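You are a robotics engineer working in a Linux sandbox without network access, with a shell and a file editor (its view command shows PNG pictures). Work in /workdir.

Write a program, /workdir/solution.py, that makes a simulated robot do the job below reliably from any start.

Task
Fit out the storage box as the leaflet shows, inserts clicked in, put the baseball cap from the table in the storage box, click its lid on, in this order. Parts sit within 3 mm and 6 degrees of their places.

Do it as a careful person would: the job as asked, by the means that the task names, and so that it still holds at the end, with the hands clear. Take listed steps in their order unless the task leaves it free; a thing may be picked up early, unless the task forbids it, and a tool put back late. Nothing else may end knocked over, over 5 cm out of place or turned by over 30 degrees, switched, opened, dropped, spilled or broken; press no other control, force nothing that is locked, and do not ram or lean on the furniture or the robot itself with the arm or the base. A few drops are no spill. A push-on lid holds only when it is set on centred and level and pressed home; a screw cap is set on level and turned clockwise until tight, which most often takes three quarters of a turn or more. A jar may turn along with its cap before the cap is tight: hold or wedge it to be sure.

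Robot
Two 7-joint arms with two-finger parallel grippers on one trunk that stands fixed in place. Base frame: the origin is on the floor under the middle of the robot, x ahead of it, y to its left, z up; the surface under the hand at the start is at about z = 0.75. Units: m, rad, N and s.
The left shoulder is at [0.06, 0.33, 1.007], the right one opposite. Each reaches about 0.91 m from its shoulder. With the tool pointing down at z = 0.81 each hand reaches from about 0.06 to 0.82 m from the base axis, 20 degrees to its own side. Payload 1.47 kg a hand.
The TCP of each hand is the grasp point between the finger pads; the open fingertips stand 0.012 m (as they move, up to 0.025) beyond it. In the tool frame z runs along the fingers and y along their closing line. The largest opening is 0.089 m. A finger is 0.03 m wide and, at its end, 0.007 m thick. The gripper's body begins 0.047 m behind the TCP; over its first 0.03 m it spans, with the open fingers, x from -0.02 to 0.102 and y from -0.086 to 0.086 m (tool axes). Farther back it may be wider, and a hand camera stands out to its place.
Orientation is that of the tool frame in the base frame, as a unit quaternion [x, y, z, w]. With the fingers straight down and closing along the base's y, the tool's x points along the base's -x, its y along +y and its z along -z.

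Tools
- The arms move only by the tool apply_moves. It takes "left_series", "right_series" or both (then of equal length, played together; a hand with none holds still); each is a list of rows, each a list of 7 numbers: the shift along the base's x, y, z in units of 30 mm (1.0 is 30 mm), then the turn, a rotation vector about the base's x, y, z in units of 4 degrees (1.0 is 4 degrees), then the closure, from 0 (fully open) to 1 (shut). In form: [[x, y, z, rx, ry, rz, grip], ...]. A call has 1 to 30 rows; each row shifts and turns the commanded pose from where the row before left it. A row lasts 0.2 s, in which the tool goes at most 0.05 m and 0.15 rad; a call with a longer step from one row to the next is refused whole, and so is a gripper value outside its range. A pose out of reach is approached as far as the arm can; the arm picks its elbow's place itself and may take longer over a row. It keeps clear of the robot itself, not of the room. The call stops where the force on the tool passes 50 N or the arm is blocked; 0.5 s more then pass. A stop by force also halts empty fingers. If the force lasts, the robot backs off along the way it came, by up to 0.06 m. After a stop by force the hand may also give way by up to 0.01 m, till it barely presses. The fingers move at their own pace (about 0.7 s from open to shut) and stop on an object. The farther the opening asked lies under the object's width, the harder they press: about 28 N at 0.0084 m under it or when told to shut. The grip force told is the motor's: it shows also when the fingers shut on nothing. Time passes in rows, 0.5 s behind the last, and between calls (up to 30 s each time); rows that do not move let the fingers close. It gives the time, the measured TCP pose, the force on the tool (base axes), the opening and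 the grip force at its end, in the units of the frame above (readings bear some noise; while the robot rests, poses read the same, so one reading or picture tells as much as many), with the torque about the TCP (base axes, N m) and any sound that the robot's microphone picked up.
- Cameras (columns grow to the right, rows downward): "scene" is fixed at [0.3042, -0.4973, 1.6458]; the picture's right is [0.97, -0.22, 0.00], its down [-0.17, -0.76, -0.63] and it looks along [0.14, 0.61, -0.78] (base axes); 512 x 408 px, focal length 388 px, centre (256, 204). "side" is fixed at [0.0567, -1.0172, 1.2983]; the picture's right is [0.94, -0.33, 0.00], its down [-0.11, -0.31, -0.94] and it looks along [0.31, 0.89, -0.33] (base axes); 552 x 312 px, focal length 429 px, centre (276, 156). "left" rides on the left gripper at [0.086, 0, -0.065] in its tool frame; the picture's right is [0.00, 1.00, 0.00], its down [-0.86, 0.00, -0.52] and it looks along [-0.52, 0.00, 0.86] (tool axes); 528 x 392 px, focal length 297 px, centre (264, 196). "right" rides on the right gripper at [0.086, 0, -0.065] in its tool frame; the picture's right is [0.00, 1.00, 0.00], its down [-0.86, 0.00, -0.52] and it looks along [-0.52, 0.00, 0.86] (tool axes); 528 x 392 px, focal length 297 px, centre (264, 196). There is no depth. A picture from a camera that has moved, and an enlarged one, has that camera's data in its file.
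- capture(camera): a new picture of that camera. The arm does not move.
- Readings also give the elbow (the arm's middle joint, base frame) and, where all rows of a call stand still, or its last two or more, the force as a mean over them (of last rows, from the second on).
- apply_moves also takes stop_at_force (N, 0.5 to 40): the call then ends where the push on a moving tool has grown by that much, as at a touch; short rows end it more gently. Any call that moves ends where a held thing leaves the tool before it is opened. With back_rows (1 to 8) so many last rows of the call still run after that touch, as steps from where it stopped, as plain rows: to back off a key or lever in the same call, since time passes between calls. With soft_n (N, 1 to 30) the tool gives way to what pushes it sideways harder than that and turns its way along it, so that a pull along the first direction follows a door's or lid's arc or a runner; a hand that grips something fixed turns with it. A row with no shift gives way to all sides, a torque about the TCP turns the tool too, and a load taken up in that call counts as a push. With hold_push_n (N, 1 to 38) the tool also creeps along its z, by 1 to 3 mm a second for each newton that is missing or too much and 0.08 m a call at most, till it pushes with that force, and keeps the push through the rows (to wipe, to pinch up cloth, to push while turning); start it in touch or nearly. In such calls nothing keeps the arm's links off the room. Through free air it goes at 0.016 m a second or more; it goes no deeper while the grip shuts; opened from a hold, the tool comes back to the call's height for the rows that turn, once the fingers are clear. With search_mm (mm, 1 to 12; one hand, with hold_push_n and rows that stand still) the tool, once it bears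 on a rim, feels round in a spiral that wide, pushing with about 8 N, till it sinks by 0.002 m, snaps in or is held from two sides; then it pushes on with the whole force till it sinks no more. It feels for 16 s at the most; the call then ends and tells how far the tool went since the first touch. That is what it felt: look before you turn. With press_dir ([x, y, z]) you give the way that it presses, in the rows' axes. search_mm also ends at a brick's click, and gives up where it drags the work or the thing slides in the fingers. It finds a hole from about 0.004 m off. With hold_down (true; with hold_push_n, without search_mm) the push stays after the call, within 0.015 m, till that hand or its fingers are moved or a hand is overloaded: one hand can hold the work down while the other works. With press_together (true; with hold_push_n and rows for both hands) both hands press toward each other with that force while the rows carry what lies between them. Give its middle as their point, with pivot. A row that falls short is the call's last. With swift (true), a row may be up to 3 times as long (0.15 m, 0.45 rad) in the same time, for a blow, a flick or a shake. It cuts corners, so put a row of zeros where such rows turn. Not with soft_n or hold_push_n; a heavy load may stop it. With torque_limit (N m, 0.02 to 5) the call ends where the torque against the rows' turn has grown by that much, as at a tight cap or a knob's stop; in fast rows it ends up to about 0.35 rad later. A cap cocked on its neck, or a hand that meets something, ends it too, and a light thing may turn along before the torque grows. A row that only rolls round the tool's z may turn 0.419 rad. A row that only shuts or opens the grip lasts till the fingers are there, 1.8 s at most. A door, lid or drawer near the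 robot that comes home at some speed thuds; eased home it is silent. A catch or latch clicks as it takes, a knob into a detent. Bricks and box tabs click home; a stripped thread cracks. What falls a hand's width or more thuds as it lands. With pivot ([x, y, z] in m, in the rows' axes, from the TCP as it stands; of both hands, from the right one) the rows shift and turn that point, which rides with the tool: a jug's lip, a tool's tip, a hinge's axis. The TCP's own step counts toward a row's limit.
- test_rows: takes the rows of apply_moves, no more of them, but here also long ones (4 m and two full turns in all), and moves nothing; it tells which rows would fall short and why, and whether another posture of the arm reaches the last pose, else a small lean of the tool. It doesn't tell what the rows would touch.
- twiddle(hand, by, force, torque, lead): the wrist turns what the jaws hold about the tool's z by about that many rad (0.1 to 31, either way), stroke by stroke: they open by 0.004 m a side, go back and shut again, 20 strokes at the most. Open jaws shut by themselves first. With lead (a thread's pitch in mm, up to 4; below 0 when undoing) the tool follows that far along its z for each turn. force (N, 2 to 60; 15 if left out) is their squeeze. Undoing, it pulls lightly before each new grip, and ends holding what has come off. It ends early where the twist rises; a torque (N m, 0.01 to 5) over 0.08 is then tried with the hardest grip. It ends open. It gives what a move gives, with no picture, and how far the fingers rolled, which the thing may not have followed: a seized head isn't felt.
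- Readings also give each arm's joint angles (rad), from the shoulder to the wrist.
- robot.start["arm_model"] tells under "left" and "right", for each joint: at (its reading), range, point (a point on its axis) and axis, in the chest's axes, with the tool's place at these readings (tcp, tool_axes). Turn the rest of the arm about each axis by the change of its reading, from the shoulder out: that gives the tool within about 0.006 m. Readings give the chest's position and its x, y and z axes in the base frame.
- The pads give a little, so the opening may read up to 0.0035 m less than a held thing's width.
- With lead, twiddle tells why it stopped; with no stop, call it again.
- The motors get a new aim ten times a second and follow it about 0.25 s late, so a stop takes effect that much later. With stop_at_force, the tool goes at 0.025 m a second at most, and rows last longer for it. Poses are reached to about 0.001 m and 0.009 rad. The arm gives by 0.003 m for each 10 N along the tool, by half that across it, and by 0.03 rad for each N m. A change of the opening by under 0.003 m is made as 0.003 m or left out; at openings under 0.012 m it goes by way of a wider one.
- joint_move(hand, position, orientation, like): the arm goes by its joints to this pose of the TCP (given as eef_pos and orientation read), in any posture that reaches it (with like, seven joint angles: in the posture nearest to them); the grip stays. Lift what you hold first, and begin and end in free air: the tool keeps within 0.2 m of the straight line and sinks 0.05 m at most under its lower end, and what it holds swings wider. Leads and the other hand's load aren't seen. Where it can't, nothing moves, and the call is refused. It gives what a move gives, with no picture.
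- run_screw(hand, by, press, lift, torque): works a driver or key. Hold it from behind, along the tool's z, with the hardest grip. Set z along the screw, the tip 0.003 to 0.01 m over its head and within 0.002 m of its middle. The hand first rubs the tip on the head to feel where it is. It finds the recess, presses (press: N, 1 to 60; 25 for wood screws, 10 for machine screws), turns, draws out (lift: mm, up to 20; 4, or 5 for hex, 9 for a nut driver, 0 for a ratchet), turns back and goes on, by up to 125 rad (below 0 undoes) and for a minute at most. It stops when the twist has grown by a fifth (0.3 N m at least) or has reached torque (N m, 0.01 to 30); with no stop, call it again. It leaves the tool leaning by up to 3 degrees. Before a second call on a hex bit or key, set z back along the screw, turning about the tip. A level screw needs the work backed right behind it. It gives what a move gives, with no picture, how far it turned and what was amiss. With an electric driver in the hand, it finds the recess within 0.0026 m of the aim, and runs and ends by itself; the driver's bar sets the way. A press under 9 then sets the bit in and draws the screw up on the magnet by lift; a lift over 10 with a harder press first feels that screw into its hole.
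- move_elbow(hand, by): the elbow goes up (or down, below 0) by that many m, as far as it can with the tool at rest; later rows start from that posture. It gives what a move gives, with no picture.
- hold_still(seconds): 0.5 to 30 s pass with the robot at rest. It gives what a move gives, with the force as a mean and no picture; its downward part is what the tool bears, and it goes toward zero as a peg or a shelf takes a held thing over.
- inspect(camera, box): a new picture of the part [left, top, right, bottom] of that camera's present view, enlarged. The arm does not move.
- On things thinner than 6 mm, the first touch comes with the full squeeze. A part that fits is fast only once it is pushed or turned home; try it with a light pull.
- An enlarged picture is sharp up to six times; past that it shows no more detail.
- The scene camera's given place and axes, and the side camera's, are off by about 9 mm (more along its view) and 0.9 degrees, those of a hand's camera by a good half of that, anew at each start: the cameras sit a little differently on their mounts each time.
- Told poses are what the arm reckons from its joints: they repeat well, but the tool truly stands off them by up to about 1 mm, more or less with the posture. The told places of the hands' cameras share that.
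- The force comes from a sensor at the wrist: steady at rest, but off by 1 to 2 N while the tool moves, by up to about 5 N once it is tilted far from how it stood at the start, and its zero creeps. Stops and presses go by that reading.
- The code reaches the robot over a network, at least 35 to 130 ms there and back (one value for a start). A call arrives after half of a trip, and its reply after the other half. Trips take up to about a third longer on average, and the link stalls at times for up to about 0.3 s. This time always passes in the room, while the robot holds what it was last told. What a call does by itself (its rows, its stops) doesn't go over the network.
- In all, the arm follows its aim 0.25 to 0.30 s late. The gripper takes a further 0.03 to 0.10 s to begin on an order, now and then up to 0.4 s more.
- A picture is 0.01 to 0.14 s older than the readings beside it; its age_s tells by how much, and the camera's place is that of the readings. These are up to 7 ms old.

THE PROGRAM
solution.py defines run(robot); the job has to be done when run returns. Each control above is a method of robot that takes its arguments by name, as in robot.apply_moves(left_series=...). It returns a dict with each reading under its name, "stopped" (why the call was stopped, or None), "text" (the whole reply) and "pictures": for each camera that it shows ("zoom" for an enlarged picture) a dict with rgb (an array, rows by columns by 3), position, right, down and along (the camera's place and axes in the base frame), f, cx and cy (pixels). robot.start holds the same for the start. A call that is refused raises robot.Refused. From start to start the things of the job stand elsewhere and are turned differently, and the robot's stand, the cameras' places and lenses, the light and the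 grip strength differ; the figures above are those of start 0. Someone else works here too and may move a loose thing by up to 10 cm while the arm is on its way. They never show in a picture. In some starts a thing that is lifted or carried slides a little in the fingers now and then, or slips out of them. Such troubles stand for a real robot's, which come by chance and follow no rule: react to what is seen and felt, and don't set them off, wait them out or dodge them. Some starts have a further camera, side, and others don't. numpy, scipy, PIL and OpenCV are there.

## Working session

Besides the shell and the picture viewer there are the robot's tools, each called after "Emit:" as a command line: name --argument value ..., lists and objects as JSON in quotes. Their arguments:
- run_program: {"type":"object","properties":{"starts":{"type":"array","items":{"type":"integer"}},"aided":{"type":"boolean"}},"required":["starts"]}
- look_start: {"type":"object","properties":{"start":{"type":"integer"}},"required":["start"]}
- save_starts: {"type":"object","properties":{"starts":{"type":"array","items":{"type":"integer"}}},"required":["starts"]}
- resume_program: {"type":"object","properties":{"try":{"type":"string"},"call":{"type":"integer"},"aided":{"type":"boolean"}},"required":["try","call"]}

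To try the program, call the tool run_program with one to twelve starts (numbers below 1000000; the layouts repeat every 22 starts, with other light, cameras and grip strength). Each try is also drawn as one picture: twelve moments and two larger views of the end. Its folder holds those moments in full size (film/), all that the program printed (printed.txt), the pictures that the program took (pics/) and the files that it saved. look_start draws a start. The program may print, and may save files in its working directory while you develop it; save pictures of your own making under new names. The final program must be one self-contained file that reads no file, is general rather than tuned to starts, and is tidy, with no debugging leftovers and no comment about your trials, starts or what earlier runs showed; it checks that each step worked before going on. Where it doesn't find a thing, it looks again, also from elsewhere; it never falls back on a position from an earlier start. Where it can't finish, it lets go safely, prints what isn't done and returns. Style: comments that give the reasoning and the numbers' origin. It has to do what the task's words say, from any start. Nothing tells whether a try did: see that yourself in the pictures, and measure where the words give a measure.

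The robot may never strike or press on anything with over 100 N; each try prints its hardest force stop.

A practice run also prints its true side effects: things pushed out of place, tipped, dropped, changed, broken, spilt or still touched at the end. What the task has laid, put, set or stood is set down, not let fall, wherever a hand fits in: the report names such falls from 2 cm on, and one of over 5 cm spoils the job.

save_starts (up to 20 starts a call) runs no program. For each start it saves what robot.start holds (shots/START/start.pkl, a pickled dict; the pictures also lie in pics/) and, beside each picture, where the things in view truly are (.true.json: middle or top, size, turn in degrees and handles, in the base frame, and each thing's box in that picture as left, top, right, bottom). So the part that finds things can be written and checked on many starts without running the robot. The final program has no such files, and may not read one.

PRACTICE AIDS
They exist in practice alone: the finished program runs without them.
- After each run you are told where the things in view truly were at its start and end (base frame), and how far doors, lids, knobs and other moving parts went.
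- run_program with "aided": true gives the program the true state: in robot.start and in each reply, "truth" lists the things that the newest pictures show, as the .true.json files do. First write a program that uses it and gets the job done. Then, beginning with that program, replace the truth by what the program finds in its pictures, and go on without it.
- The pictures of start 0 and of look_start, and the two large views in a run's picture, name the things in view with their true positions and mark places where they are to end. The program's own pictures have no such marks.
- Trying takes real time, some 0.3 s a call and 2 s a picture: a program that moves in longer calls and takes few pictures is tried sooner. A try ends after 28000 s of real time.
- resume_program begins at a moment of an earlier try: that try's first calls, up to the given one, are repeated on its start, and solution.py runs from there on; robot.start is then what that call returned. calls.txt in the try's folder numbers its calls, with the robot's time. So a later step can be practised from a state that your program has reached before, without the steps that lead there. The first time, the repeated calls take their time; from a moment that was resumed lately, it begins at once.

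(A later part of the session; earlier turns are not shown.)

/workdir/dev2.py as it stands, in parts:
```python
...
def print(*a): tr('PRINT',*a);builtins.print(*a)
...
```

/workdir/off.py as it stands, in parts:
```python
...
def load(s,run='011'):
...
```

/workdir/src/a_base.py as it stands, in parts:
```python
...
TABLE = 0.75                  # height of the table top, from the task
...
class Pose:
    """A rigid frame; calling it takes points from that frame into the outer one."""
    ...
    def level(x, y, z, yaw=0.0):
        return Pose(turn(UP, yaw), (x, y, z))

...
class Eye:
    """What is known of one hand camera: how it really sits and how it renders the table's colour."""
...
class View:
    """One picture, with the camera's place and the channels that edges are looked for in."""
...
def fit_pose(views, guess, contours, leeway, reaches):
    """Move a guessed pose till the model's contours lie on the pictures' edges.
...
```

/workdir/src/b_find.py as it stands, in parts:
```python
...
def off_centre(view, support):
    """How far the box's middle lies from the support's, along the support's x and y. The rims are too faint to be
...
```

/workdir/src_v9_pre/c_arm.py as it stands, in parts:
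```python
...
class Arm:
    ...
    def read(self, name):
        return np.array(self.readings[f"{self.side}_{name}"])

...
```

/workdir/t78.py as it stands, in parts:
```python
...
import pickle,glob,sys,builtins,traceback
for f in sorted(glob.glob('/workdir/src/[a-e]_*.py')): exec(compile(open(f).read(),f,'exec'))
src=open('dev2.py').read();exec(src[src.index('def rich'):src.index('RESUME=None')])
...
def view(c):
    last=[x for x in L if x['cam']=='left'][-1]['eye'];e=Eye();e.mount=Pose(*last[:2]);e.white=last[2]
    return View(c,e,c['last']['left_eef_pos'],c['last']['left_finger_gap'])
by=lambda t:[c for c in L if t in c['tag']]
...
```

```bash
cd /workdir && cat > t81.py <<'E'
import pickle,sys,glob,numpy as np
for r in sorted(glob.glob('runs/04[0127]_*')):
    D=pickle.load(open(f'{r}/log.pkl','rb'))['log'];o={}
    for i,c in enumerate(D):
        t={x['name']:x for x in c['read']['truth']}
        b,s=t.get('storage box'),t.get('crown support')
        if b and s:
            v=np.r_[(np.subtract(s['centre'],b['centre'])*1e3)[:2],np.array(b['centre'][:2])*1e3].round().astype(int)
            k=c['tag'].split('/')[0]
            if k=='centre_support': o['c']=v
            if k=='put_cap': o['p']=v
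            if 'lid_on_box' in c['tag']: o.setdefault('l',[]).append(v)
    if 'l' in o and 'p' in o: print(r[5:],'centred',o['c'][:2],'cap',o['p'][:2],'lid',[(tuple(v[:2].tolist()),tuple((v[2:]-o['p'][2:]).tolist())) for v in o['l']])
E
python3 t81.py; grep -n "shove_lid" -A14 runs/047_start26/trace.txt | cut -c1-170 | head -60
```

```text
040_start24 centred [-1 -1] cap [-1 -1] lid [((-1, -1), (0, 0)), ((-1, -1), (7, 0))]
040_start26 centred [0 1] cap [0 1] lid [((0, 1), (0, 0)), ((0, 0), (6, 1))]
040_start28 centred [0 0] cap [0 0] lid [((0, 0), (0, 0)), ((0, 0), (6, 0))]
040_start30 centred [0 0] cap [0 0] lid [((0, 0), (0, 0)), ((0, -1), (6, 1))]
040_start34 centred [1 1] cap [1 1] lid [((1, 1), (0, 0)), ((1, 0), (7, 1))]
040_start36 centred [0 0] cap [0 0] lid [((0, 0), (0, 0)), ((-1, 0), (5, 0))]
040_start38 centred [-1  0] cap [-1  0] lid [((-1, 0), (0, 0)), ((-1, 0), (4, 1)), ((-1, 1), (5, -6))]
040_start40 centred [-1  2] cap [-1  2] lid [((-1, 2), (0, 0)), ((0, 2), (5, 0)), ((-1, 1), (5, -2))]
040_start42 centred [1 0] cap [1 0] lid [((1, 0), (0, 0)), ((1, 0), (7, 0)), ((1, 0), (7, 0))]
041_start27 centred [1 4] cap [1 4] lid [((1, 4), (0, 0)), ((0, 4), (6, 0)), ((1, 3), (6, 1))]
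041_start29 centred [1 1] cap [0 1] lid [((0, 1), (0, 0)), ((0, 1), (6, 1))]
041_start31 centred [-1  0] cap [ 0 -1] lid [((0, 0), (-1, 1)), ((0, 0), (-1, 1)), ((0, 0), (-1, 1)), ((0, 0), (-1, 1)), ((0, 0), (-1, 1)), ((0, 0), (-1, 1)), ((0, 0), (-1, 1)), ((0, 0), (-1, 1)), ((0, 0), (-1, 1)), ((0, 0), (-1, 1))]
041_start33 centred [1 0] cap [ 2 -4] lid [((2, -3), (0, 0)), ((2, -3), (0, 0)), ((1, -4), (11, 1)), ((1, -4), (12, 12)), ((1, -4), (13, 15)), ((0, -3), (15, 22))]
041_start35 centred [-1  3] cap [-1  3] lid [((-1, 3), (0, 0)), ((0, 4), (5, 0))]
041_start37 centred [0 0] cap [0 0] lid [((0, 0), (0, 0)), ((1, 0), (7, 1))]
041_start39 centred [0 1] cap [0 1] lid [((0, 1), (0, 0)), ((0, 1), (0, 0)), ((0, 1), (0, 0)), ((0, 1), (0, 0)), ((0, 1), (0, 0)), ((0, 1), (0, 0)), ((0, 1), (0, 0)), ((0, 1), (0, 0)), ((0, 1), (0, 0)), ((0, 1), (0, 0))]
041_start43 centred [0 1] cap [0 1] lid [((0, 1), (0, 0)), ((0, 0), (6, 1)), ((0, 1), (6, -3))]
041_start44 centred [ 0 -1] cap [ 0 -1] lid [((0, -1), (56, 10)), ((0, -1), (56, 10)), ((0, 0), (55, 18)), ((0, 0), (55, -2)), ((0, -1), (55, 9)), ((0, -1), (10, -3)), ((0, -2), (9, 3))]
041_start45 centred [0 1] cap [0 1] lid [((0, 1), (0, 0)), ((0, 1), (6, 0))]
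041_start47 centred [-1  0] cap [-1  0] lid [((-1, 0), (0, 0)), ((-1, 0), (0, 0)), ((-1, 0), (0, 0)), ((-1, 0), (0, 0)), ((-1, 0), (0, 0)), ((-1, 0), (0, 0)), ((-1, 0), (0, 0)), ((-1, 0), (0, 0)), ((-1, 0), (0, 0))]
042_start49 centred [ 1 -1] cap [1 0] lid [((1, 0), (0, 0)), ((-2, 1), (7, -1))]
042_start50 centred [ 0 -2] cap [ 0 -2] lid [((0, -2), (0, 1)), ((-1, -2), (8, 1))]
042_start53 centred [-1  0] cap [-1  0] lid [((-1, 0), (0, 0)), ((-1, 0), (6, 0))]
042_start54 centred [0 1] cap [0 1] lid [((0, 1), (0, 0)), ((-1, 1), (8, 0))]
042_start55 centred [-1 -1] cap [-1 -1] lid [((-1, -1), (0, 0)), ((0, 0), (5, 0))]
042_start56 centred [2 0] cap [2 0] lid [((2, 0), (0, 0)), ((1, 0), (9, 0))]
042_start57 centred [1 0] cap [1 0] lid [((1, 0), (0, 0)), ((1, 1), (8, 0))]
042_start59 centred [0 1] cap [0 1] lid [((0, 1), (0, 0)), ((0, 1), (5, 0))]
042_start61 centred [0 0] cap [0 0] lid [((0, 0), (0, 0)), ((2, 1), (5, 0))]
042_start63 centred [0 0] cap [0 0] lid [((0, 0), (0, 0)), ((0, -1), (7, 1))]
042_start64 centred [1 0] cap [1 0] lid [((1, 0), (0, 0)), ((-1, 1), (8, 0))]
042_start65 centred [0 0] cap [0 0] lid [((0, 0), (0, 0)), ((0, -1), (7, 1))]
047_start106 centred [ 0 -1] cap [ 1 -3] lid [((1, -3), (0, 1)), ((0, -3), (8, 1))]
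047_start108 centred [1 0] cap [0 1] lid [((-1, 0), (0, 2)), ((0, 0), (7, 2))]
047_start23 centred [ 1 -1] cap [ 1 -3] lid [((1, -3), (0, 0)), ((1, -3), (5, 0)), ((1, -3), (5, 8))]
047_start25 centred [ 1 -1] cap [ 1 -1] lid [((1, -1), (0, 0)), ((0, 0), (7, 0))]
047_start26 centred [0 0] cap [-1  0] lid [((-1, 0), (0, 0)), ((-3, 0), (6, 0))]
047_start27 centred [1 0] cap [1 0] lid [((1, 0), (0, 0)), ((-1, 0), (8, 0))]
047_start29 centred [1 0] cap [1 0] lid [((1, 0), (0, 0)), ((0, 1), (7, 0))]
047_start30 centred [ 0 -2] cap [ 0 -2] lid [((0, -2), (0, 0)), ((0, -1), (5, 0))]
047_start31 centred [0 0] cap [ 1 -1] lid [((1, -1), (0, 0)), ((1, 0), (6, 0))]
047_start38 centred [ 2 -1] cap [0 0] lid [((0, 0), (0, 0)), ((0, 0), (9, 1)), ((0, 0), (9, 1))]
047_start39 centred [1 0] cap [0 0] lid [((0, 0), (0, 0)), ((0, 0), (5, 0)), ((0, 1), (5, 0))]
047_start43 centred [0 0] cap [ 1 -1] lid [((1, -1), (0, 0)), ((0, 0), (9, 0))]
716: 371  623.1   > shove_lid P([-0.005  -0.0666  0.0976] yaw 1.0 tilt 2.6) [0 0.0666 0]
717- 372  625.9     . l apply 1 [0.5815 0.2993 1.0995] F [ 0.   0.6 -0.3] g 0.0 22.8  
718- 372  625.9     > repose P([0.3813 0.2948 0.96  ] yaw 1.5 tilt 180.0)
719- 373  627.9       . l joint 0 [0.3818 0.2943 0.96  ] F [ 0.3  0.2 -0.1] g 0.0 22.8  
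720- 374  629.7     . l apply 6 [0.3809 0.2953 0.9042] F [0.1 0.2 0. ] g 0.0 22.3  
721- 375  632.3     . l apply 9 [0.382  0.2946 0.8596] F [0.3 0.4 0. ] g 0.0 22.3  
722- 376  635.9     . l apply 11 [0.4326 0.2954 0.8592] F [-0.2  0.2 -0.3] g 0.0 23.1  
723- 377  642.5     . l apply 30 [0.4621 0.2973 0.8589] F [0.2 0.3 0.2] g 0.0 22.7  
724- 378  643.3     . l apply 1 [0.4541 0.2972 0.8587] F [0.3 0.5 0.3] g 0.0 22.8  
725- 379  644.7     . l apply 4 [0.454  0.2972 0.8988] F [-0.3  0.1 -0.2] g 0.0 22.6  
726- 379  644.7   > lid_on_box P([0. 0. 0.] yaw 0.0 tilt 0.0)
727- 380  646.1     . l apply 1 [0.4541 0.2972 0.8989] F [-0.2  0.3 -0.1] g 0.0889 0.0  
728- 380  646.1     > look_at [0.6548 0.3004 0.75  ] 0.4500 left
729- 381  647.5       . l apply 4 [0.4544 0.2978 0.9601] F [-0.3  0.5  0.2] g 0.0889 0.0  
730- 381  647.5       > repose P([0.6145 0.3004 1.0997] yaw 0.0 tilt 148.8)
```

```bash
cd /workdir && for v in src_v4 src_v6 src_v7; do echo "--- $v"; sed -n '/def shove_lid/,/def press_lid/p' $v/e_job.py | grep -v '^ *#' | grep -n "distance\|teeth\|up, down"; done; for s in 040_start24 040_start28 042_start49 042_start64 047_start27; do echo $s; grep "shove_lid" -A9 runs/$s/trace.txt | cut -c1-150 | sed -n '1p;6,9p'; done
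```

```text
--- src_v4
6:        way, distance = self.box.R @ way, np.linalg.norm(by) + 0.006
10:        tool = next((tool for tool in tools if left.reaches(tool) and left.reaches(tool.shifted(distance * way))), None)
12:            return self.drag_lid((self.box * lid)((0, 0, LID_TOP)), distance * way)
16:        teeth = min(6, int(distance / 0.005))
17:        left.shift((distance + 0.008 - 0.005 * teeth) * way, 0.005)
18:        up, down = np.r_[0.002 * way + 0.0017 * UP, 0, 0, 0], np.r_[-0.0005 * way - 0.00255 * UP, 0, 0, 0]
19:        left.play(([up] * 3 + [down] * 2) * teeth)
--- src_v6
6:        way, distance = self.box.R @ way, np.linalg.norm(by) + 0.006
10:        tool = next((tool for tool in tools if left.reaches(tool) and left.reaches(tool.shifted(distance * way))), None)
12:            return self.drag_lid((self.box * lid)((0, 0, LID_TOP)), distance * way)
16:        teeth = min(6, int(distance / 0.005))
17:        left.shift((distance + 0.008 - 0.005 * teeth) * way, 0.005)
18:        up, down = np.r_[0.002 * way + 0.0017 * UP, 0, 0, 0], np.r_[-0.0005 * way - 0.00255 * UP, 0, 0, 0]
19:        left.play(([up] * 3 + [down] * 2) * teeth)
--- src_v7
6:        way, distance = self.box.R @ way, np.linalg.norm(by) + 0.006
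10:        tool = next((tool for tool in tools if left.reaches(tool) and left.reaches(tool.shifted(distance * way))), None)
12:            return self.drag_lid((self.box * lid)((0, 0, LID_TOP)), distance * way)
16:        teeth = min(6, int(distance / 0.005))
17:        left.shift((distance + 0.008 - 0.005 * teeth) * way, 0.005)
18:        up, down = np.r_[0.002 * way + 0.0017 * UP, 0, 0, 0], np.r_[-0.0005 * way - 0.00255 * UP, 0, 0, 0]
19:        left.play(([up] * 3 + [down] * 2) * teeth)
040_start24
 596  900.0   > shove_lid P([-0.0018 -0.0678  0.0943] yaw 0.2 tilt 1.9) [0 0.0678 0]
 600  909.2     . l apply 9 [0.344  0.3416 0.8548] F [ 0.3  0.2 -0.1] g 0.0 22.9  
 601  912.0     . l apply 11 [0.3966 0.34   0.8545] F [0.  0.3 0. ] g 0.0 22.5  
 602  918.6     . l apply 30 [0.4263 0.3378 0.8542] F [0.1 0.2 0. ] g 0.0 22.9  
 603  919.4     . l apply 1 [0.4179 0.3387 0.8537] F [0.2 0.3 0.1] g 0.0 22.7  
040_start28
 570  869.8   > shove_lid P([-0.0022 -0.0671  0.0942] yaw -0.0 tilt 1.9) [0 0.0671 0]
 574  879.0     . l apply 9 [0.3099 0.1917 0.8548] F [-0.1 -0.1  0.1] g 0.0 22.6  
 575  881.8     . l apply 11 [0.3614 0.1923 0.8546] F [-0.6  0.   0. ] g 0.0 22.1  
 576  888.5     . l apply 30 [0.3914 0.1926 0.8546] F [-0.1  0.   0. ] g 0.0 22.6  
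 577  889.4     . l apply 1 [0.3825 0.1925 0.8535] F [ 0.  -0.1  0.1] g 0.0 22.4  
042_start49
 700 1052.7   > shove_lid P([-0.0011 -0.0699  0.0937] yaw -0.3 tilt 2.2) [0 0.0699 0]
 704 1062.8     . l apply 9 [0.3528 0.1941 0.8528] F [-0.3  0.2  0.2] g 0.0 21.2  ['stops so far: 1']
 705 1066.4     . l apply 11 [0.406  0.1936 0.8525] F [-0.3  0.4  0.2] g 0.0 21.6  ['stops so far: 1']
 706 1073.1     . l apply 30 [0.4359 0.1936 0.8525] F [-0.5  0.4  0.1] g 0.0 21.2  ['stops so far: 1']
 707 1073.9     . l apply 1 [0.4284 0.1928 0.8523] F [-0.2  0.2  0.1] g 0.0 21.9  ['stops so far: 1']
042_start64
 416  668.2   > shove_lid P([-0.002  -0.0676  0.0938] yaw 0.2 tilt 1.7) [0 0.0676 0]
 420  678.0     . l apply 9 [0.2824 0.3901 0.8551] F [ 0.3 -0.6  0.8] g 0.0 22.6  
 421  681.0     . l apply 11 [0.3346 0.3916 0.8551] F [-0.2 -0.5  0.5] g 0.0 22.2  
 422  687.7     . l apply 30 [0.3642 0.3911 0.8545] F [ 0.  -0.6  0.7] g 0.0 22.6  
 423  688.5     . l apply 1 [0.3566 0.3914 0.8546] F [-0.4 -0.7  0.7] g 0.0 23.1  
047_start27
 351  596.9   > shove_lid P([-0.0011 -0.0665  0.0944] yaw -0.2 tilt 1.8) [0 0.0665 0]
 355  606.1     . l apply 9 [0.3538 0.1976 0.8544] F [-0.2  0.5  0.3] g 0.0 21.9  
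 356  609.0     . l apply 11 [0.4052 0.1975 0.8552] F [-0.7  0.6 -0.1] g 0.0 22.7  
 357  615.6     . l apply 30 [0.4348 0.1976 0.8543] F [-0.5  0.7  0.1] g 0.0 21.9  
 358  616.5     . l apply 1 [0.4271 0.1974 0.8541] F [-0.3  0.4  0.2] g 0.0 21.8  
```

```bash
cd /workdir && sed -n '/==== step.*putting in the cap/,/==== step.*lid/p' runs/047_start30/trace.txt | grep -v "repose\|joint" | cut -c1-200 | head -90; ls runs/047_start30 runs/047_start30/film
```

```text
 301  460.1 ==== step 6 putting in the cap
 301  460.1 > put_cap
 301  460.1   > view_box
 301  460.1     > look_at [0.6563 0.1994 0.75  ] 0.4300 left
 302  462.1       . l apply 4 [0.6161 0.1989 1.0795] F [0.5 0.4 0.1] g 0.0888 0.0  
 303  462.1       PIC 38 left 
 303  462.1     > track_support .
 303  462.1     < track_support True
 303  462.1   < view_box [. True]
 303  462.1   > cap_inside .
 303  462.1   < cap_inside False
 303  462.1   > locate_cap [ 0.7412 -0.0411  0.77  ]
 303  462.1     > search cap . [ 0.7412 -0.0411  0.77  ] 0.3600 left
 303  462.1       > look_at [ 0.7412 -0.0411  0.77  ] 0.3600 left
 305  466.8         . l apply 2 [ 0.7009 -0.0428  1.0086] F [0.  0.3 0.3] g 0.0888 0.0  
 306  466.8         PIC 39 left 
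 306  466.8     < search Cap([ 0.7418 -0.0406  0.77  ] pinch [ 0.7508 -0.0306  0.77  ] yaw -17 hang 0.155)
 306  466.8   > lay_cap P([0.6561 0.199  0.75  ] yaw -90.0 tilt 0.0)
 306  466.8     > pinch_cap
 306  466.8       = cap_pinch P([ 0.741  -0.0276  0.762 ] yaw -16.8 tilt 155.0)
 307  468.3       . l apply 1 [ 0.7009 -0.0423  1.0087] F [0.  0.4 0.3] g 0.0596 0.0  
 307  468.3       > reach_down left P([ 0.741  -0.0276  0.852 ] yaw -16.8 tilt 155.0) .
 309  472.4         . l apply 10 [ 0.7409 -0.0279  0.852 ] F [0.2 0.1 0.2] g 0.0596 0.0  
 310  472.4       PIC 40 left 
 311  473.7       . l apply 2 [ 0.7448 -0.0266  0.8524] F [0.1 0.4 0.2] g 0.0596 0.0  
 311  473.7       > touch 0.0904
 312  480.3         . l apply 30 [ 0.7451 -0.0268  0.8067] F [0.3 0.3 0.3] g 0.0596 0.1  
 313  485.6         . l apply 30 [ 0.7453 -0.0267  0.7769] F [0.4 0.2 1.1] g 0.0596 0.0 stopped in row 23 (left hand): the force on the tool changed by as much as was asked; the commanded pose now l 
 314  486.9         . l apply 3 [ 0.7455 -0.0268  0.7767] F [-0.2  0.4  2.8] g 0.0599 0.9  
 315  487.8         . l apply 1 [ 0.7444 -0.0268  0.7769] F [0.4 0.3 1. ] g 0.0596 0.6  
 315  487.8       < touch True
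 316  489.8       . l apply 1 [ 0.7452 -0.0272  0.7799] F [0.3 1.1 4.5] g 0.0059 17.4  
 316  489.8     < pinch_cap P([ 0.7452 -0.0272  0.7799] yaw -17.1 tilt 154.9)
 317  494.9     . l apply 22 [ 0.7448 -0.0265  1.0364] F [-0.1  0.  -0.6] g 0.0059 17.1  
 318  498.8     . l apply 16 [0.7092 0.1437 1.0391] F [ 0.3  0.3 -0.3] g 0.0059 16.8  
 318  498.8     PRINT INJECT drop [ 57.  58. 276.]
 319  499.8     . l apply 1 [0.7091 0.1427 1.0392] F [0.4 0.1 0. ] g 0.0361 0.0  
 320  501.3     . l apply 4 [0.7091 0.1428 1.0392] F [0.2 0.2 0. ] g 0.0361 0.2  
 321  502.5     . l apply 1 [0.7091 0.1428 1.0392] F [0.2 0.2 0.1] g 0.0 21.5  
 321  502.5 PRINT putting in the cap: injected slip
 321  502.5 > recover
 322  503.6   . l apply 1 [0.709  0.1433 1.0393] F [ 0.2  0.1 -0.1] g 0.0059 0.1  
 323  505.1   . l apply 1 [0.709  0.1433 1.0394] F [0.3 0.2 0.1] g 0.0888 0.1  
 323  505.1 > put_cap
 323  505.1   > view_box
 323  505.1     > look_at [0.6561 0.199  0.75  ] 0.4300 left
 325  507.5       . l apply 2 [0.6167 0.199  1.0797] F [0.  0.3 0. ] g 0.0888 0.1  
 326  507.5       PIC 41 left all cap [0.717, 0.167, 0.798] yNone t0.856
 326  507.5     > track_support .
 326  507.5     < track_support False
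 326  507.5     > locate_box
 326  507.5       > locate_support [0.6561 0.199  0.7511]
 326  507.5         > search crown support . [0.6561 0.199  0.7511] 0.3600 left
 326  507.5           > look_at [0.6561 0.199  0.7511] 0.3600 left
 327  509.2             . l apply 4 [0.6151 0.1993 1.0096] F [0.1 0.3 0.2] g 0.0888 0.1  
 328  509.2             PIC 42 left 
 328  509.2         < search P([0.6559 0.1996 0.7512] yaw -90.0 tilt 0.0)
 328  509.2       < locate_support SupportP([0.6559 0.1996 0.7512] yaw -90.0 tilt 0.0)0.00
 328  509.2     > look_at [0.6559 0.1996 0.75  ] 0.4300 left
 329  511.7       . l apply 4 [0.6159 0.1994 1.0805] F [-0.1  0.4 -0.1] g 0.0888 0.1  
 330  511.7       PIC 43 left 
 330  511.7   < view_box [. True]
 330  511.7   > cap_inside .
 330  511.7   < cap_inside True
 330  511.7 ==== step 7 clicking the lid on
runs/047_start30:
calls.txt
film
film.png
log.pkl
pics
printed.txt
solution.py
trace.txt

runs/047_start30/film:
00_0s.png
01_32s.png
02_59s.png
03_100s.png
04_129s.png
05_161s.png
06_202s.png
07_250s.png
08_309s.png
09_428s.png
10_535s.png
11_647s.png
```

```bash
cd /workdir && cat > t82.py <<'E'
import pickle,glob,sys
for f in sorted(glob.glob('/workdir/src/[a-e]_*.py')): exec(compile(open(f).read(),f,'exec'))
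R=[]
for r in sorted(glob.glob('runs/04[27]_*')):
    D=pickle.load(open(f'{r}/log.pkl','rb'))['log'];o=[]
    last=[x for x in D if x['cam']=='left'][-1]['eye'];e=Eye();e.mount=Pose(*last[:2]);e.white=last[2]
    for i,c in enumerate(D):
        t={x['name']:x for x in c['read']['truth']}
        b,s=t.get('storage box'),t.get('crown support')
        if b and s and (c['tag'].endswith('centre_support') or 'view_box' in c['tag'] or 'cap_inside' in c['tag']):
            v=View(c,e,c['last']['left_eef_pos'],c['last']['left_finger_gap'])
            p,sh,n=fit_pose([v],Pose.level(*s['centre'][:2],TABLE+.002,s['yaw']),support_contours,[0.003, 0.003, 0.001, 0.2, 0.2, 1],(8,4,2,2))
            if sh<.55 or n<40: continue
            p=Pose.level(*p.t,p.yaw);tt=(p.R.T@np.subtract(b['centre'],s['centre']))[:2]*1e3;m=off_centre(v,p)*1e3
            R.append((c['tag'].endswith('centre_support'),*tt,*m))
            if c['tag'].endswith('centre_support'): o.append((round(tt[0]),round(m[0],1)))
    print(r[5:],o,end='; ')
R=np.array(R);print()
for k in (1,0):
    q=R[R[:,0]==k];print(k,len(q),'x err',(q[:,3]-q[:,1]).mean().round(2),(q[:,3]-q[:,1]).std().round(2),'slope',np.polyfit(q[:,3],q[:,1],1).round(2),'y err',(q[:,4]-q[:,2]).mean().round(2),(q[:,4]-q[:,2]).std().round(2),np.abs(q[:,3:]-q[:,1:3]).max(0).round(1))
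E
python3 t82.py
```

```text
042_start49 [(-1, np.float64(0.3))]; 042_start50 [(-2, np.float64(-1.5))]; 042_start53 [(0, np.float64(0.5))]; 042_start54 [(1, np.float64(1.5))]; 042_start55 [(-1, np.float64(0.5))]; 042_start56 [(0, np.float64(0.3))]; 042_start57 [(0, np.float64(0.5))]; 042_start59 [(1, np.float64(1.0))]; 042_start61 [(0, np.float64(0.8))]; 042_start63 [(2, np.float64(1.8)), (0, np.float64(-0.5))]; 042_start64 [(0, np.float64(0.8))]; 042_start65 [(0, np.float64(0.3))]; 047_start106 [(-1, np.float64(0.0))]; 047_start108 [(0, np.float64(0.8)), (1, np.float64(0.8))]; 047_start23 [(-1, np.float64(-0.5))]; 047_start25 [(-1, np.float64(0.3))]; 047_start26 [(0, np.float64(0.8))]; 047_start27 [(0, np.float64(1.0))]; 047_start29 [(0, np.float64(1.0))]; 047_start30 [(1, np.float64(1.8)), (-2, np.float64(-1.0))]; 047_start31 [(0, np.float64(1.3))]; 047_start38 [(1, np.float64(2.0)), (-1, np.float64(-0.2)), (1, np.float64(2.0)), (0, np.float64(0.0))]; 047_start39 [(0, np.float64(1.0)), (0, np.float64(0.8))]; 047_start43 [(0, np.float64(-0.2)), (-1, np.float64(0.3))]; 
1 32 x err 0.66 0.51 slope [ 0.9  -0.61] y err -5.23 1.57 [1.5 7. ]
0 66 x err 0.73 0.51 slope [ 0.92 -0.73] y err -0.07 0.84 [1.5 5.1]
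```

```bash
cd /workdir && for r in runs/047_*; do echo -n "${r:9} "; grep "< search Cap(" $r/trace.txt | head -2 | sed 's/.*Cap(\[ *\([-0-9.]*\) *\([-0-9.]*\).*yaw \([-0-9]*\).*/\1,\2,\3/' | tr '\n' ' '; grep -h "= way_out" $r/trace.txt | sed 's/.*way_out//' | tr '\n' ' '; echo; done; sed -n '/==== step.*putting in the cap/,/==== step.*lid/p' runs/047_start23/trace.txt | grep -v "repose\|joint\|look_at\|track_supp" | cut -c1-170 | sed -n '22,75p'
```

```text
start106 0.6912,0.1434,-6 0.6715,0.1379,-8  [-0.08   -0.1386  0.    ]  [-0.0283  0.0283  0.    ] 
start108 0.6412,0.1468,-8 0.6384,0.1453,-11  [-0.0866 -0.05    0.    ] 
start23 0.7382,-0.0558,-9 0.682,-0.056,-30  [-0.1352  0.0362  0.    ] 
start25 0.6859,0.0953,-8 0.688,0.0983,-11  [-0.12  0.    0.  ] 
start26 0.7339,0.0459,-9 0.7254,0.0412,-11  [-0.0866 -0.05    0.    ]  [0. 0. 0.] 
start27 0.6869,-0.0603,-2 0.6949,-0.0546,-10  [-0.0707 -0.0707  0.    ] 
start29 0.7351,0.0456,-11 0.7371,0.0497,-16  [-0.1352  0.0362  0.    ] 
start30 0.7345,-0.0545,-8 0.7412,-0.0411,-17  [-0.1159  0.0311  0.    ] 
start31 0.634,0.0449,-9 0.6366,0.0435,-8  [-0.1  0.   0. ] 
start38 0.7423,0.1443,-5 0.7495,0.1397,-3  [-0.06   -0.1039  0.    ] 
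start39 0.6888,0.0949,-8 0.6904,0.0966,-10  [-0.0966  0.0259  0.    ] 
start43 0.7357,0.1442,-8 0.7309,0.1545,-16  [-0.1352  0.0362  0.    ] 
 221  323.0       > touch 0.0903
 222  329.7         . l apply 30 [ 0.6883 -0.0466  0.8072] F [-0.2  1.5 -0.9] g 0.0596 0.1  
 223  335.0         . l apply 30 [ 0.6889 -0.0466  0.7768] F [-0.7  1.2  0.1] g 0.0596 0.5 stopped in row 24 (left hand): the force on the tool changed by as much as was 
 224  336.2         . l apply 3 [ 0.6886 -0.0464  0.7766] F [-0.2  1.1  2. ] g 0.0599 0.9  
 225  337.0         . l apply 1 [ 0.6884 -0.0464  0.7767] F [-0.4  1.1  0.4] g 0.0596 0.0  
 225  337.0       < touch True
 226  339.5       . l apply 1 [ 0.6892 -0.0474  0.7798] F [-1.   1.4  4.1] g 0.0025 28.3  
 226  339.5     < pinch_cap P([ 0.6892 -0.0474  0.7798] yaw -29.7 tilt 154.5)
 227  344.5     . l apply 22 [ 0.6886 -0.0455  1.0348] F [ 0.   1.3 -1.3] g 0.0025 27.9  
 228  347.6     . l apply 12 [0.6994 0.0848 1.038 ] F [-0.3  1.4 -1. ] g 0.0025 28.1  
 228  347.6     PRINT INJECT drop [120.  33. 274.]
 229  348.8     . l apply 1 [0.6993 0.0848 1.038 ] F [-0.1  1.6 -0.5] g 0.0325 0.0  
 230  350.2     . l apply 4 [0.6993 0.0848 1.0379] F [-0.3  1.6 -0.4] g 0.0325 0.1  
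 231  351.5     . l apply 1 [0.6993 0.0848 1.0379] F [-0.4  1.2 -0.4] g 0.0 20.1  
 231  351.5 PRINT putting in the cap: injected slip
 231  351.5 > recover
 232  352.5   . l apply 1 [0.6992 0.0846 1.0379] F [-0.4  1.6 -0.4] g 0.0059 0.2  
 233  353.9   . l apply 1 [0.6992 0.0845 1.038 ] F [-0.5  1.5 -0.4] g 0.0888 0.1  
 233  353.9 > put_cap
 233  353.9   > view_box
 235  356.5       . l apply 2 [0.6305 0.2022 1.0797] F [-0.8  1.9 -0.6] g 0.0888 0.0  
 236  356.5       PIC 32 left all cap [0.707, 0.054, 0.794] yNone t0.863
 236  356.5   < view_box [. True]
 236  356.5   > cap_inside .
 236  356.5   < cap_inside False
 236  356.5   > locate_cap [0.6993 0.0848 1.0379]
 236  356.5     > search cap . [0.6993 0.0848 1.0379] 0.3600 left
 238  359.2         . l apply 2 [0.6591 0.0851 1.0109] F [-0.6  1.7 -0.1] g 0.0888 0.0  
 239  359.2         PIC 33 left 
 241  361.3         . l apply 2 [0.6276 0.046  1.0094] F [-0.8  1.9 -0.3] g 0.0888 0.0  
 242  361.3         PIC 34 left 
 242  361.3     < search Cap([0.6713 0.0512 0.77  ] pinch [0.6973 0.0482 0.77  ] yaw 2 hang 0.155)
 242  361.3   > lay_cap P([ 0.6705 -0.0675  0.715 ] yaw -90.0 tilt 0.0)
 242  361.3     > pinch_cap
 242  361.3       = cap_pinch P([0.6972 0.0524 0.7639] yaw -88.7 tilt 170.0)
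 243  362.6       . l apply 1 [0.6276 0.0459 1.0096] F [-0.6  1.9 -0.2] g 0.0599 0.0  
 243  362.6       > reach_down left P([0.6972 0.0524 0.8539] yaw -88.7 tilt 170.0) .
 245  368.3         . l apply 10 [0.697  0.0519 0.855 ] F [ 0.   0.8 -0.9] g 0.0599 0.1  
 246  368.3       PIC 35 left 
 247  370.2       . l apply 6 [0.6917 0.0743 0.8551] F [ 0.2 -0.4 -0.6] g 0.0599 0.1  
 247  370.2       > touch 0.0912
 248  376.9         . l apply 30 [0.6924 0.0746 0.8097] F [ 0.1  0.5 -1.2] g 0.0599 0.0  
 249  381.2         . l apply 30 [0.6919 0.0751 0.7851] F [-0.1  0.6 -0.8] g 0.0599 0.1 stopped in row 19 (left hand): the force on the tool changed by as much as was ask
 250  382.4         . l apply 3 [0.6918 0.0745 0.7834] F [-0.1  0.4 -0.6] g 0.0599 0.0  
 251  384.1         . l apply 13 [0.6923 0.075  0.7789] F [ 0.3  0.7 -0.4] g 0.0599 0.1 stopped in row 6 (left hand): the force on the tool changed by as much as was aske
 252  385.3         . l apply 3 [0.6926 0.0748 0.7775] F [0.4 0.1 0.5] g 0.0599 0.0  
 253  387.0         . l apply 10 [0.693  0.0744 0.7759] F [0.  0.6 0.3] g 0.0599 0.1 stopped in row 5 (left hand): the force on the tool changed by as much as was asked; 
 254  388.2         . l apply 3 [0.6924 0.0747 0.7758] F [0.  0.  2.1] g 0.0599 0.7  
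 255  389.0         . l apply 1 [0.6926 0.0747 0.7759] F [-0.5  0.6  1.5] g 0.0599 0.0  
 255  389.0       < touch True
 256  394.7       . l apply 1 [0.6934 0.0744 0.7795] F [0.  0.7 4.3] g 0.0031 5.3  
 256  394.7     < pinch_cap P([0.6934 0.0744 0.7795] yaw -88.6 tilt 169.7)
 257  400.0     . l apply 22 [0.692  0.0745 1.0355] F [ 0.1  0.5 -1.2] g 0.0025 2.8  
 258  406.6     . l apply 30 [ 0.6589 -0.0004  1.0384] F [ 0.1  1.4 -1.1] g 0.0025 2.8  
```

```bash
cd /workdir && sed -n '/==== step.*putting in the cap/,/==== step.*lid/p' runs/047_start23/trace.txt | grep -v "repose\|look_at\|track_supp" | cut -c1-230 | sed -n '84,100p'; echo; sed -n '/PRINT INJECT/,/==== step.*lid/p' runs/047_start108/trace.txt | grep -v "repose\|joint\|look_at\|track_supp" | cut -c1-150 | sed -n '1,48p'
```

```text
 261  414.3     . l apply 13 [ 0.6326 -0.0292  1.0322] F [ 0.6  1.4 -0.6] g 0.0025 3.3  ['left hand out of reach, approached as far as the arm can: row 1 (row 1: the arm is stretched; short by 0.003 m and 0.052 rad)']
 262  415.1     . l apply 13 [ 0.6318 -0.0293  1.032 ] F [ 0.7  1.4 -0.5] g 0.0025 3.0  ['left hand out of reach, approached as far as the arm can: row 1 (row 1: the arm is stretched; short by 0.003 m and 0.052 rad)']
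 262  415.1 PRINT putting in the cap: the left hand stopped 74 mm short (out of reach)
 262  415.1 > recover
 263  416.9   . l apply 1 [ 0.6297 -0.0282  1.0387] F [-0.2  1.3  0.3] g 0.0025 3.1  
 264  423.7   . l apply 30 [0.6738 0.0398 1.0398] F [ 0.   1.6 -1.4] g 0.0025 3.0  
 265  427.5   . l apply 16 [0.6949 0.0745 1.0397] F [ 0.3  0.7 -1.4] g 0.0025 2.9  
 266  437.6   . l apply 21 [0.6925 0.0748 0.81  ] F [ 0.2  0.8 -1.1] g 0.0025 2.8  
 266  437.6   > release left 0.0400
 267  438.8     . l apply 1 [0.6924 0.0748 0.8101] F [ 0.   0.7 -1.2] g 0.0403 0.1  
 268  441.0     . l apply 8 [0.6922 0.0746 0.8549] F [-0.1  1.  -1. ] g 0.0403 0.0  
 269  442.0   . l apply 1 [0.6923 0.0746 0.855 ] F [ 0.1  1.1 -1.2] g 0.0465 0.1  
 270  443.9   . l apply 6 [0.6922 0.0746 0.9596] F [ 0.1  0.9 -1.6] g 0.0465 0.1  
 271  445.1   . l apply 1 [0.6925 0.075  0.9591] F [ 0.1  0.9 -1.1] g 0.0888 0.1  
 271  445.1 > put_cap
 271  445.1   > view_box
 272  447.7         . l joint 0 [0.6298 0.2028 1.0798] F [-0.2  2.4 -0.2] g 0.0888 0.0  

 179  272.1     PRINT INJECT drop [ 48.  53. 276.]
 180  273.2     . l apply 1 [0.6057 0.3454 1.0392] F [-0.8 -0.4  0.2] g 0.0325 0.1  
 181  274.6     . l apply 4 [0.6057 0.3454 1.0392] F [-0.9 -0.2  0.3] g 0.0325 0.1  
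 182  275.8     . l apply 1 [0.6057 0.3454 1.0392] F [-0.8 -0.3  0.2] g 0.0 20.2  
 182  275.8 PRINT putting in the cap: injected slip
 182  275.8 > recover
 183  276.8   . l apply 1 [0.6057 0.3454 1.0392] F [-0.8 -0.2  0.3] g 0.0061 0.1  
 184  278.2   . l apply 1 [0.6057 0.3454 1.0392] F [-0.8 -0.3  0.2] g 0.0887 0.0  
 184  278.2 > put_cap
 184  278.2   > view_box
 186  280.4       . l apply 2 [0.5179 0.3914 1.0794] F [-0.5 -0.6  0.1] g 0.0887 0.2  
 187  280.4       PIC 28 left all cap [0.621, 0.357, 0.803] yNone t0.855
 187  280.4     > locate_box
 187  280.4       > locate_support [0.558  0.3918 0.752 ]
 187  280.4         > search crown support . [0.558  0.3918 0.752 ] 0.3600 left
 188  282.0             . l apply 4 [0.5177 0.3918 1.0097] F [-0.8 -0.3  0.4] g 0.0887 0.0  
 189  282.0             PIC 29 left 
 189  282.0         < search P([0.5579 0.3925 0.7522] yaw -88.7 tilt 0.1)
 189  282.0       < locate_support SupportP([0.5579 0.3925 0.7522] yaw -88.7 tilt 0.1)0.00
 190  284.1       . l apply 4 [0.5174 0.3927 1.0799] F [-0.6 -0.4  0.1] g 0.0887 0.0  
 191  284.1       PIC 30 left 
 191  284.1   < view_box [. True]
 191  284.1   > cap_inside .
 191  284.1   < cap_inside False
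 191  284.1   > locate_cap [0.6057 0.3454 1.0392]
 191  284.1     > search cap . [0.6057 0.3454 1.0392] 0.3600 left
 193  286.3         . l apply 2 [0.5656 0.3455 1.0101] F [-0.6 -0.6  0.2] g 0.0887 0.1  
 194  286.3         PIC 31 left 
 194  286.3     < search Cap([0.5879 0.3279 0.77  ] pinch [0.6059 0.3809 0.77  ] yaw 94 hang 0.155)
 194  286.3   > lay_cap P([0.5579 0.1225 0.715 ] yaw -90.0 tilt 0.0)
 194  286.3     > pinch_cap
 194  286.3       = cap_pinch P([0.6051 0.3911 0.7979] yaw -85.6 tilt 155.0)
 195  287.7       . l apply 1 [0.5649 0.3462 1.0102] F [-0.7 -0.5  0.4] g 0.0597 0.1  
 195  287.7       > reach_down left P([0.6051 0.3911 0.8879] yaw -85.6 tilt 155.0) .
 197  292.8         . l apply 8 [0.604  0.3914 0.8878] F [ 0.4 -0.2 -0.3] g 0.0597 0.1  
 198  293.9       . l apply 2 [0.6055 0.3908 0.8876] F [-0.3 -0.5 -0.4] g 0.0597 0.1  
 198  293.9       > touch 0.0897
 199  300.5         . l apply 30 [0.6053 0.3906 0.8427] F [ 0.3 -0.3  0. ] g 0.0597 0.0  
 200  307.1         . l apply 30 [0.6057 0.3912 0.7982] F [ 0.  -0.1  1.5] g 0.06 0.5  
 200  307.1       < touch False
 201  312.7       . l apply 1 [0.6057 0.391  0.8009] F [-1.2 -0.3  5.9] g 0.0017 3.3  
 201  312.7     < pinch_cap P([0.6057 0.391  0.8009] yaw -85.1 tilt 155.0)
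 202  313.8     . l apply 20 [0.6048 0.3908 0.8374] F [ 0.  -0.5  0.5] g 0.0009 0.1 stopped in row 4 (left hand): the held thing left the tool; the co
 202  313.8 PRINT putting in the cap: what the left hand held has slipped out
 202  313.8 > recover
 203  314.8   . l apply 1 [0.6046 0.3911 0.8373] F [ 0.2 -0.4  0.1] g 0.0075 0.1  
 204  316.8   . l apply 7 [0.6053 0.3916 0.9604] F [-0.2 -0.3  0.1] g 0.0075 0.1  
 205  318.2   . l apply 1 [0.6045 0.3906 0.9601] F [ 0.2 -0.2 -0.1] g 0.0887 0.1  
```

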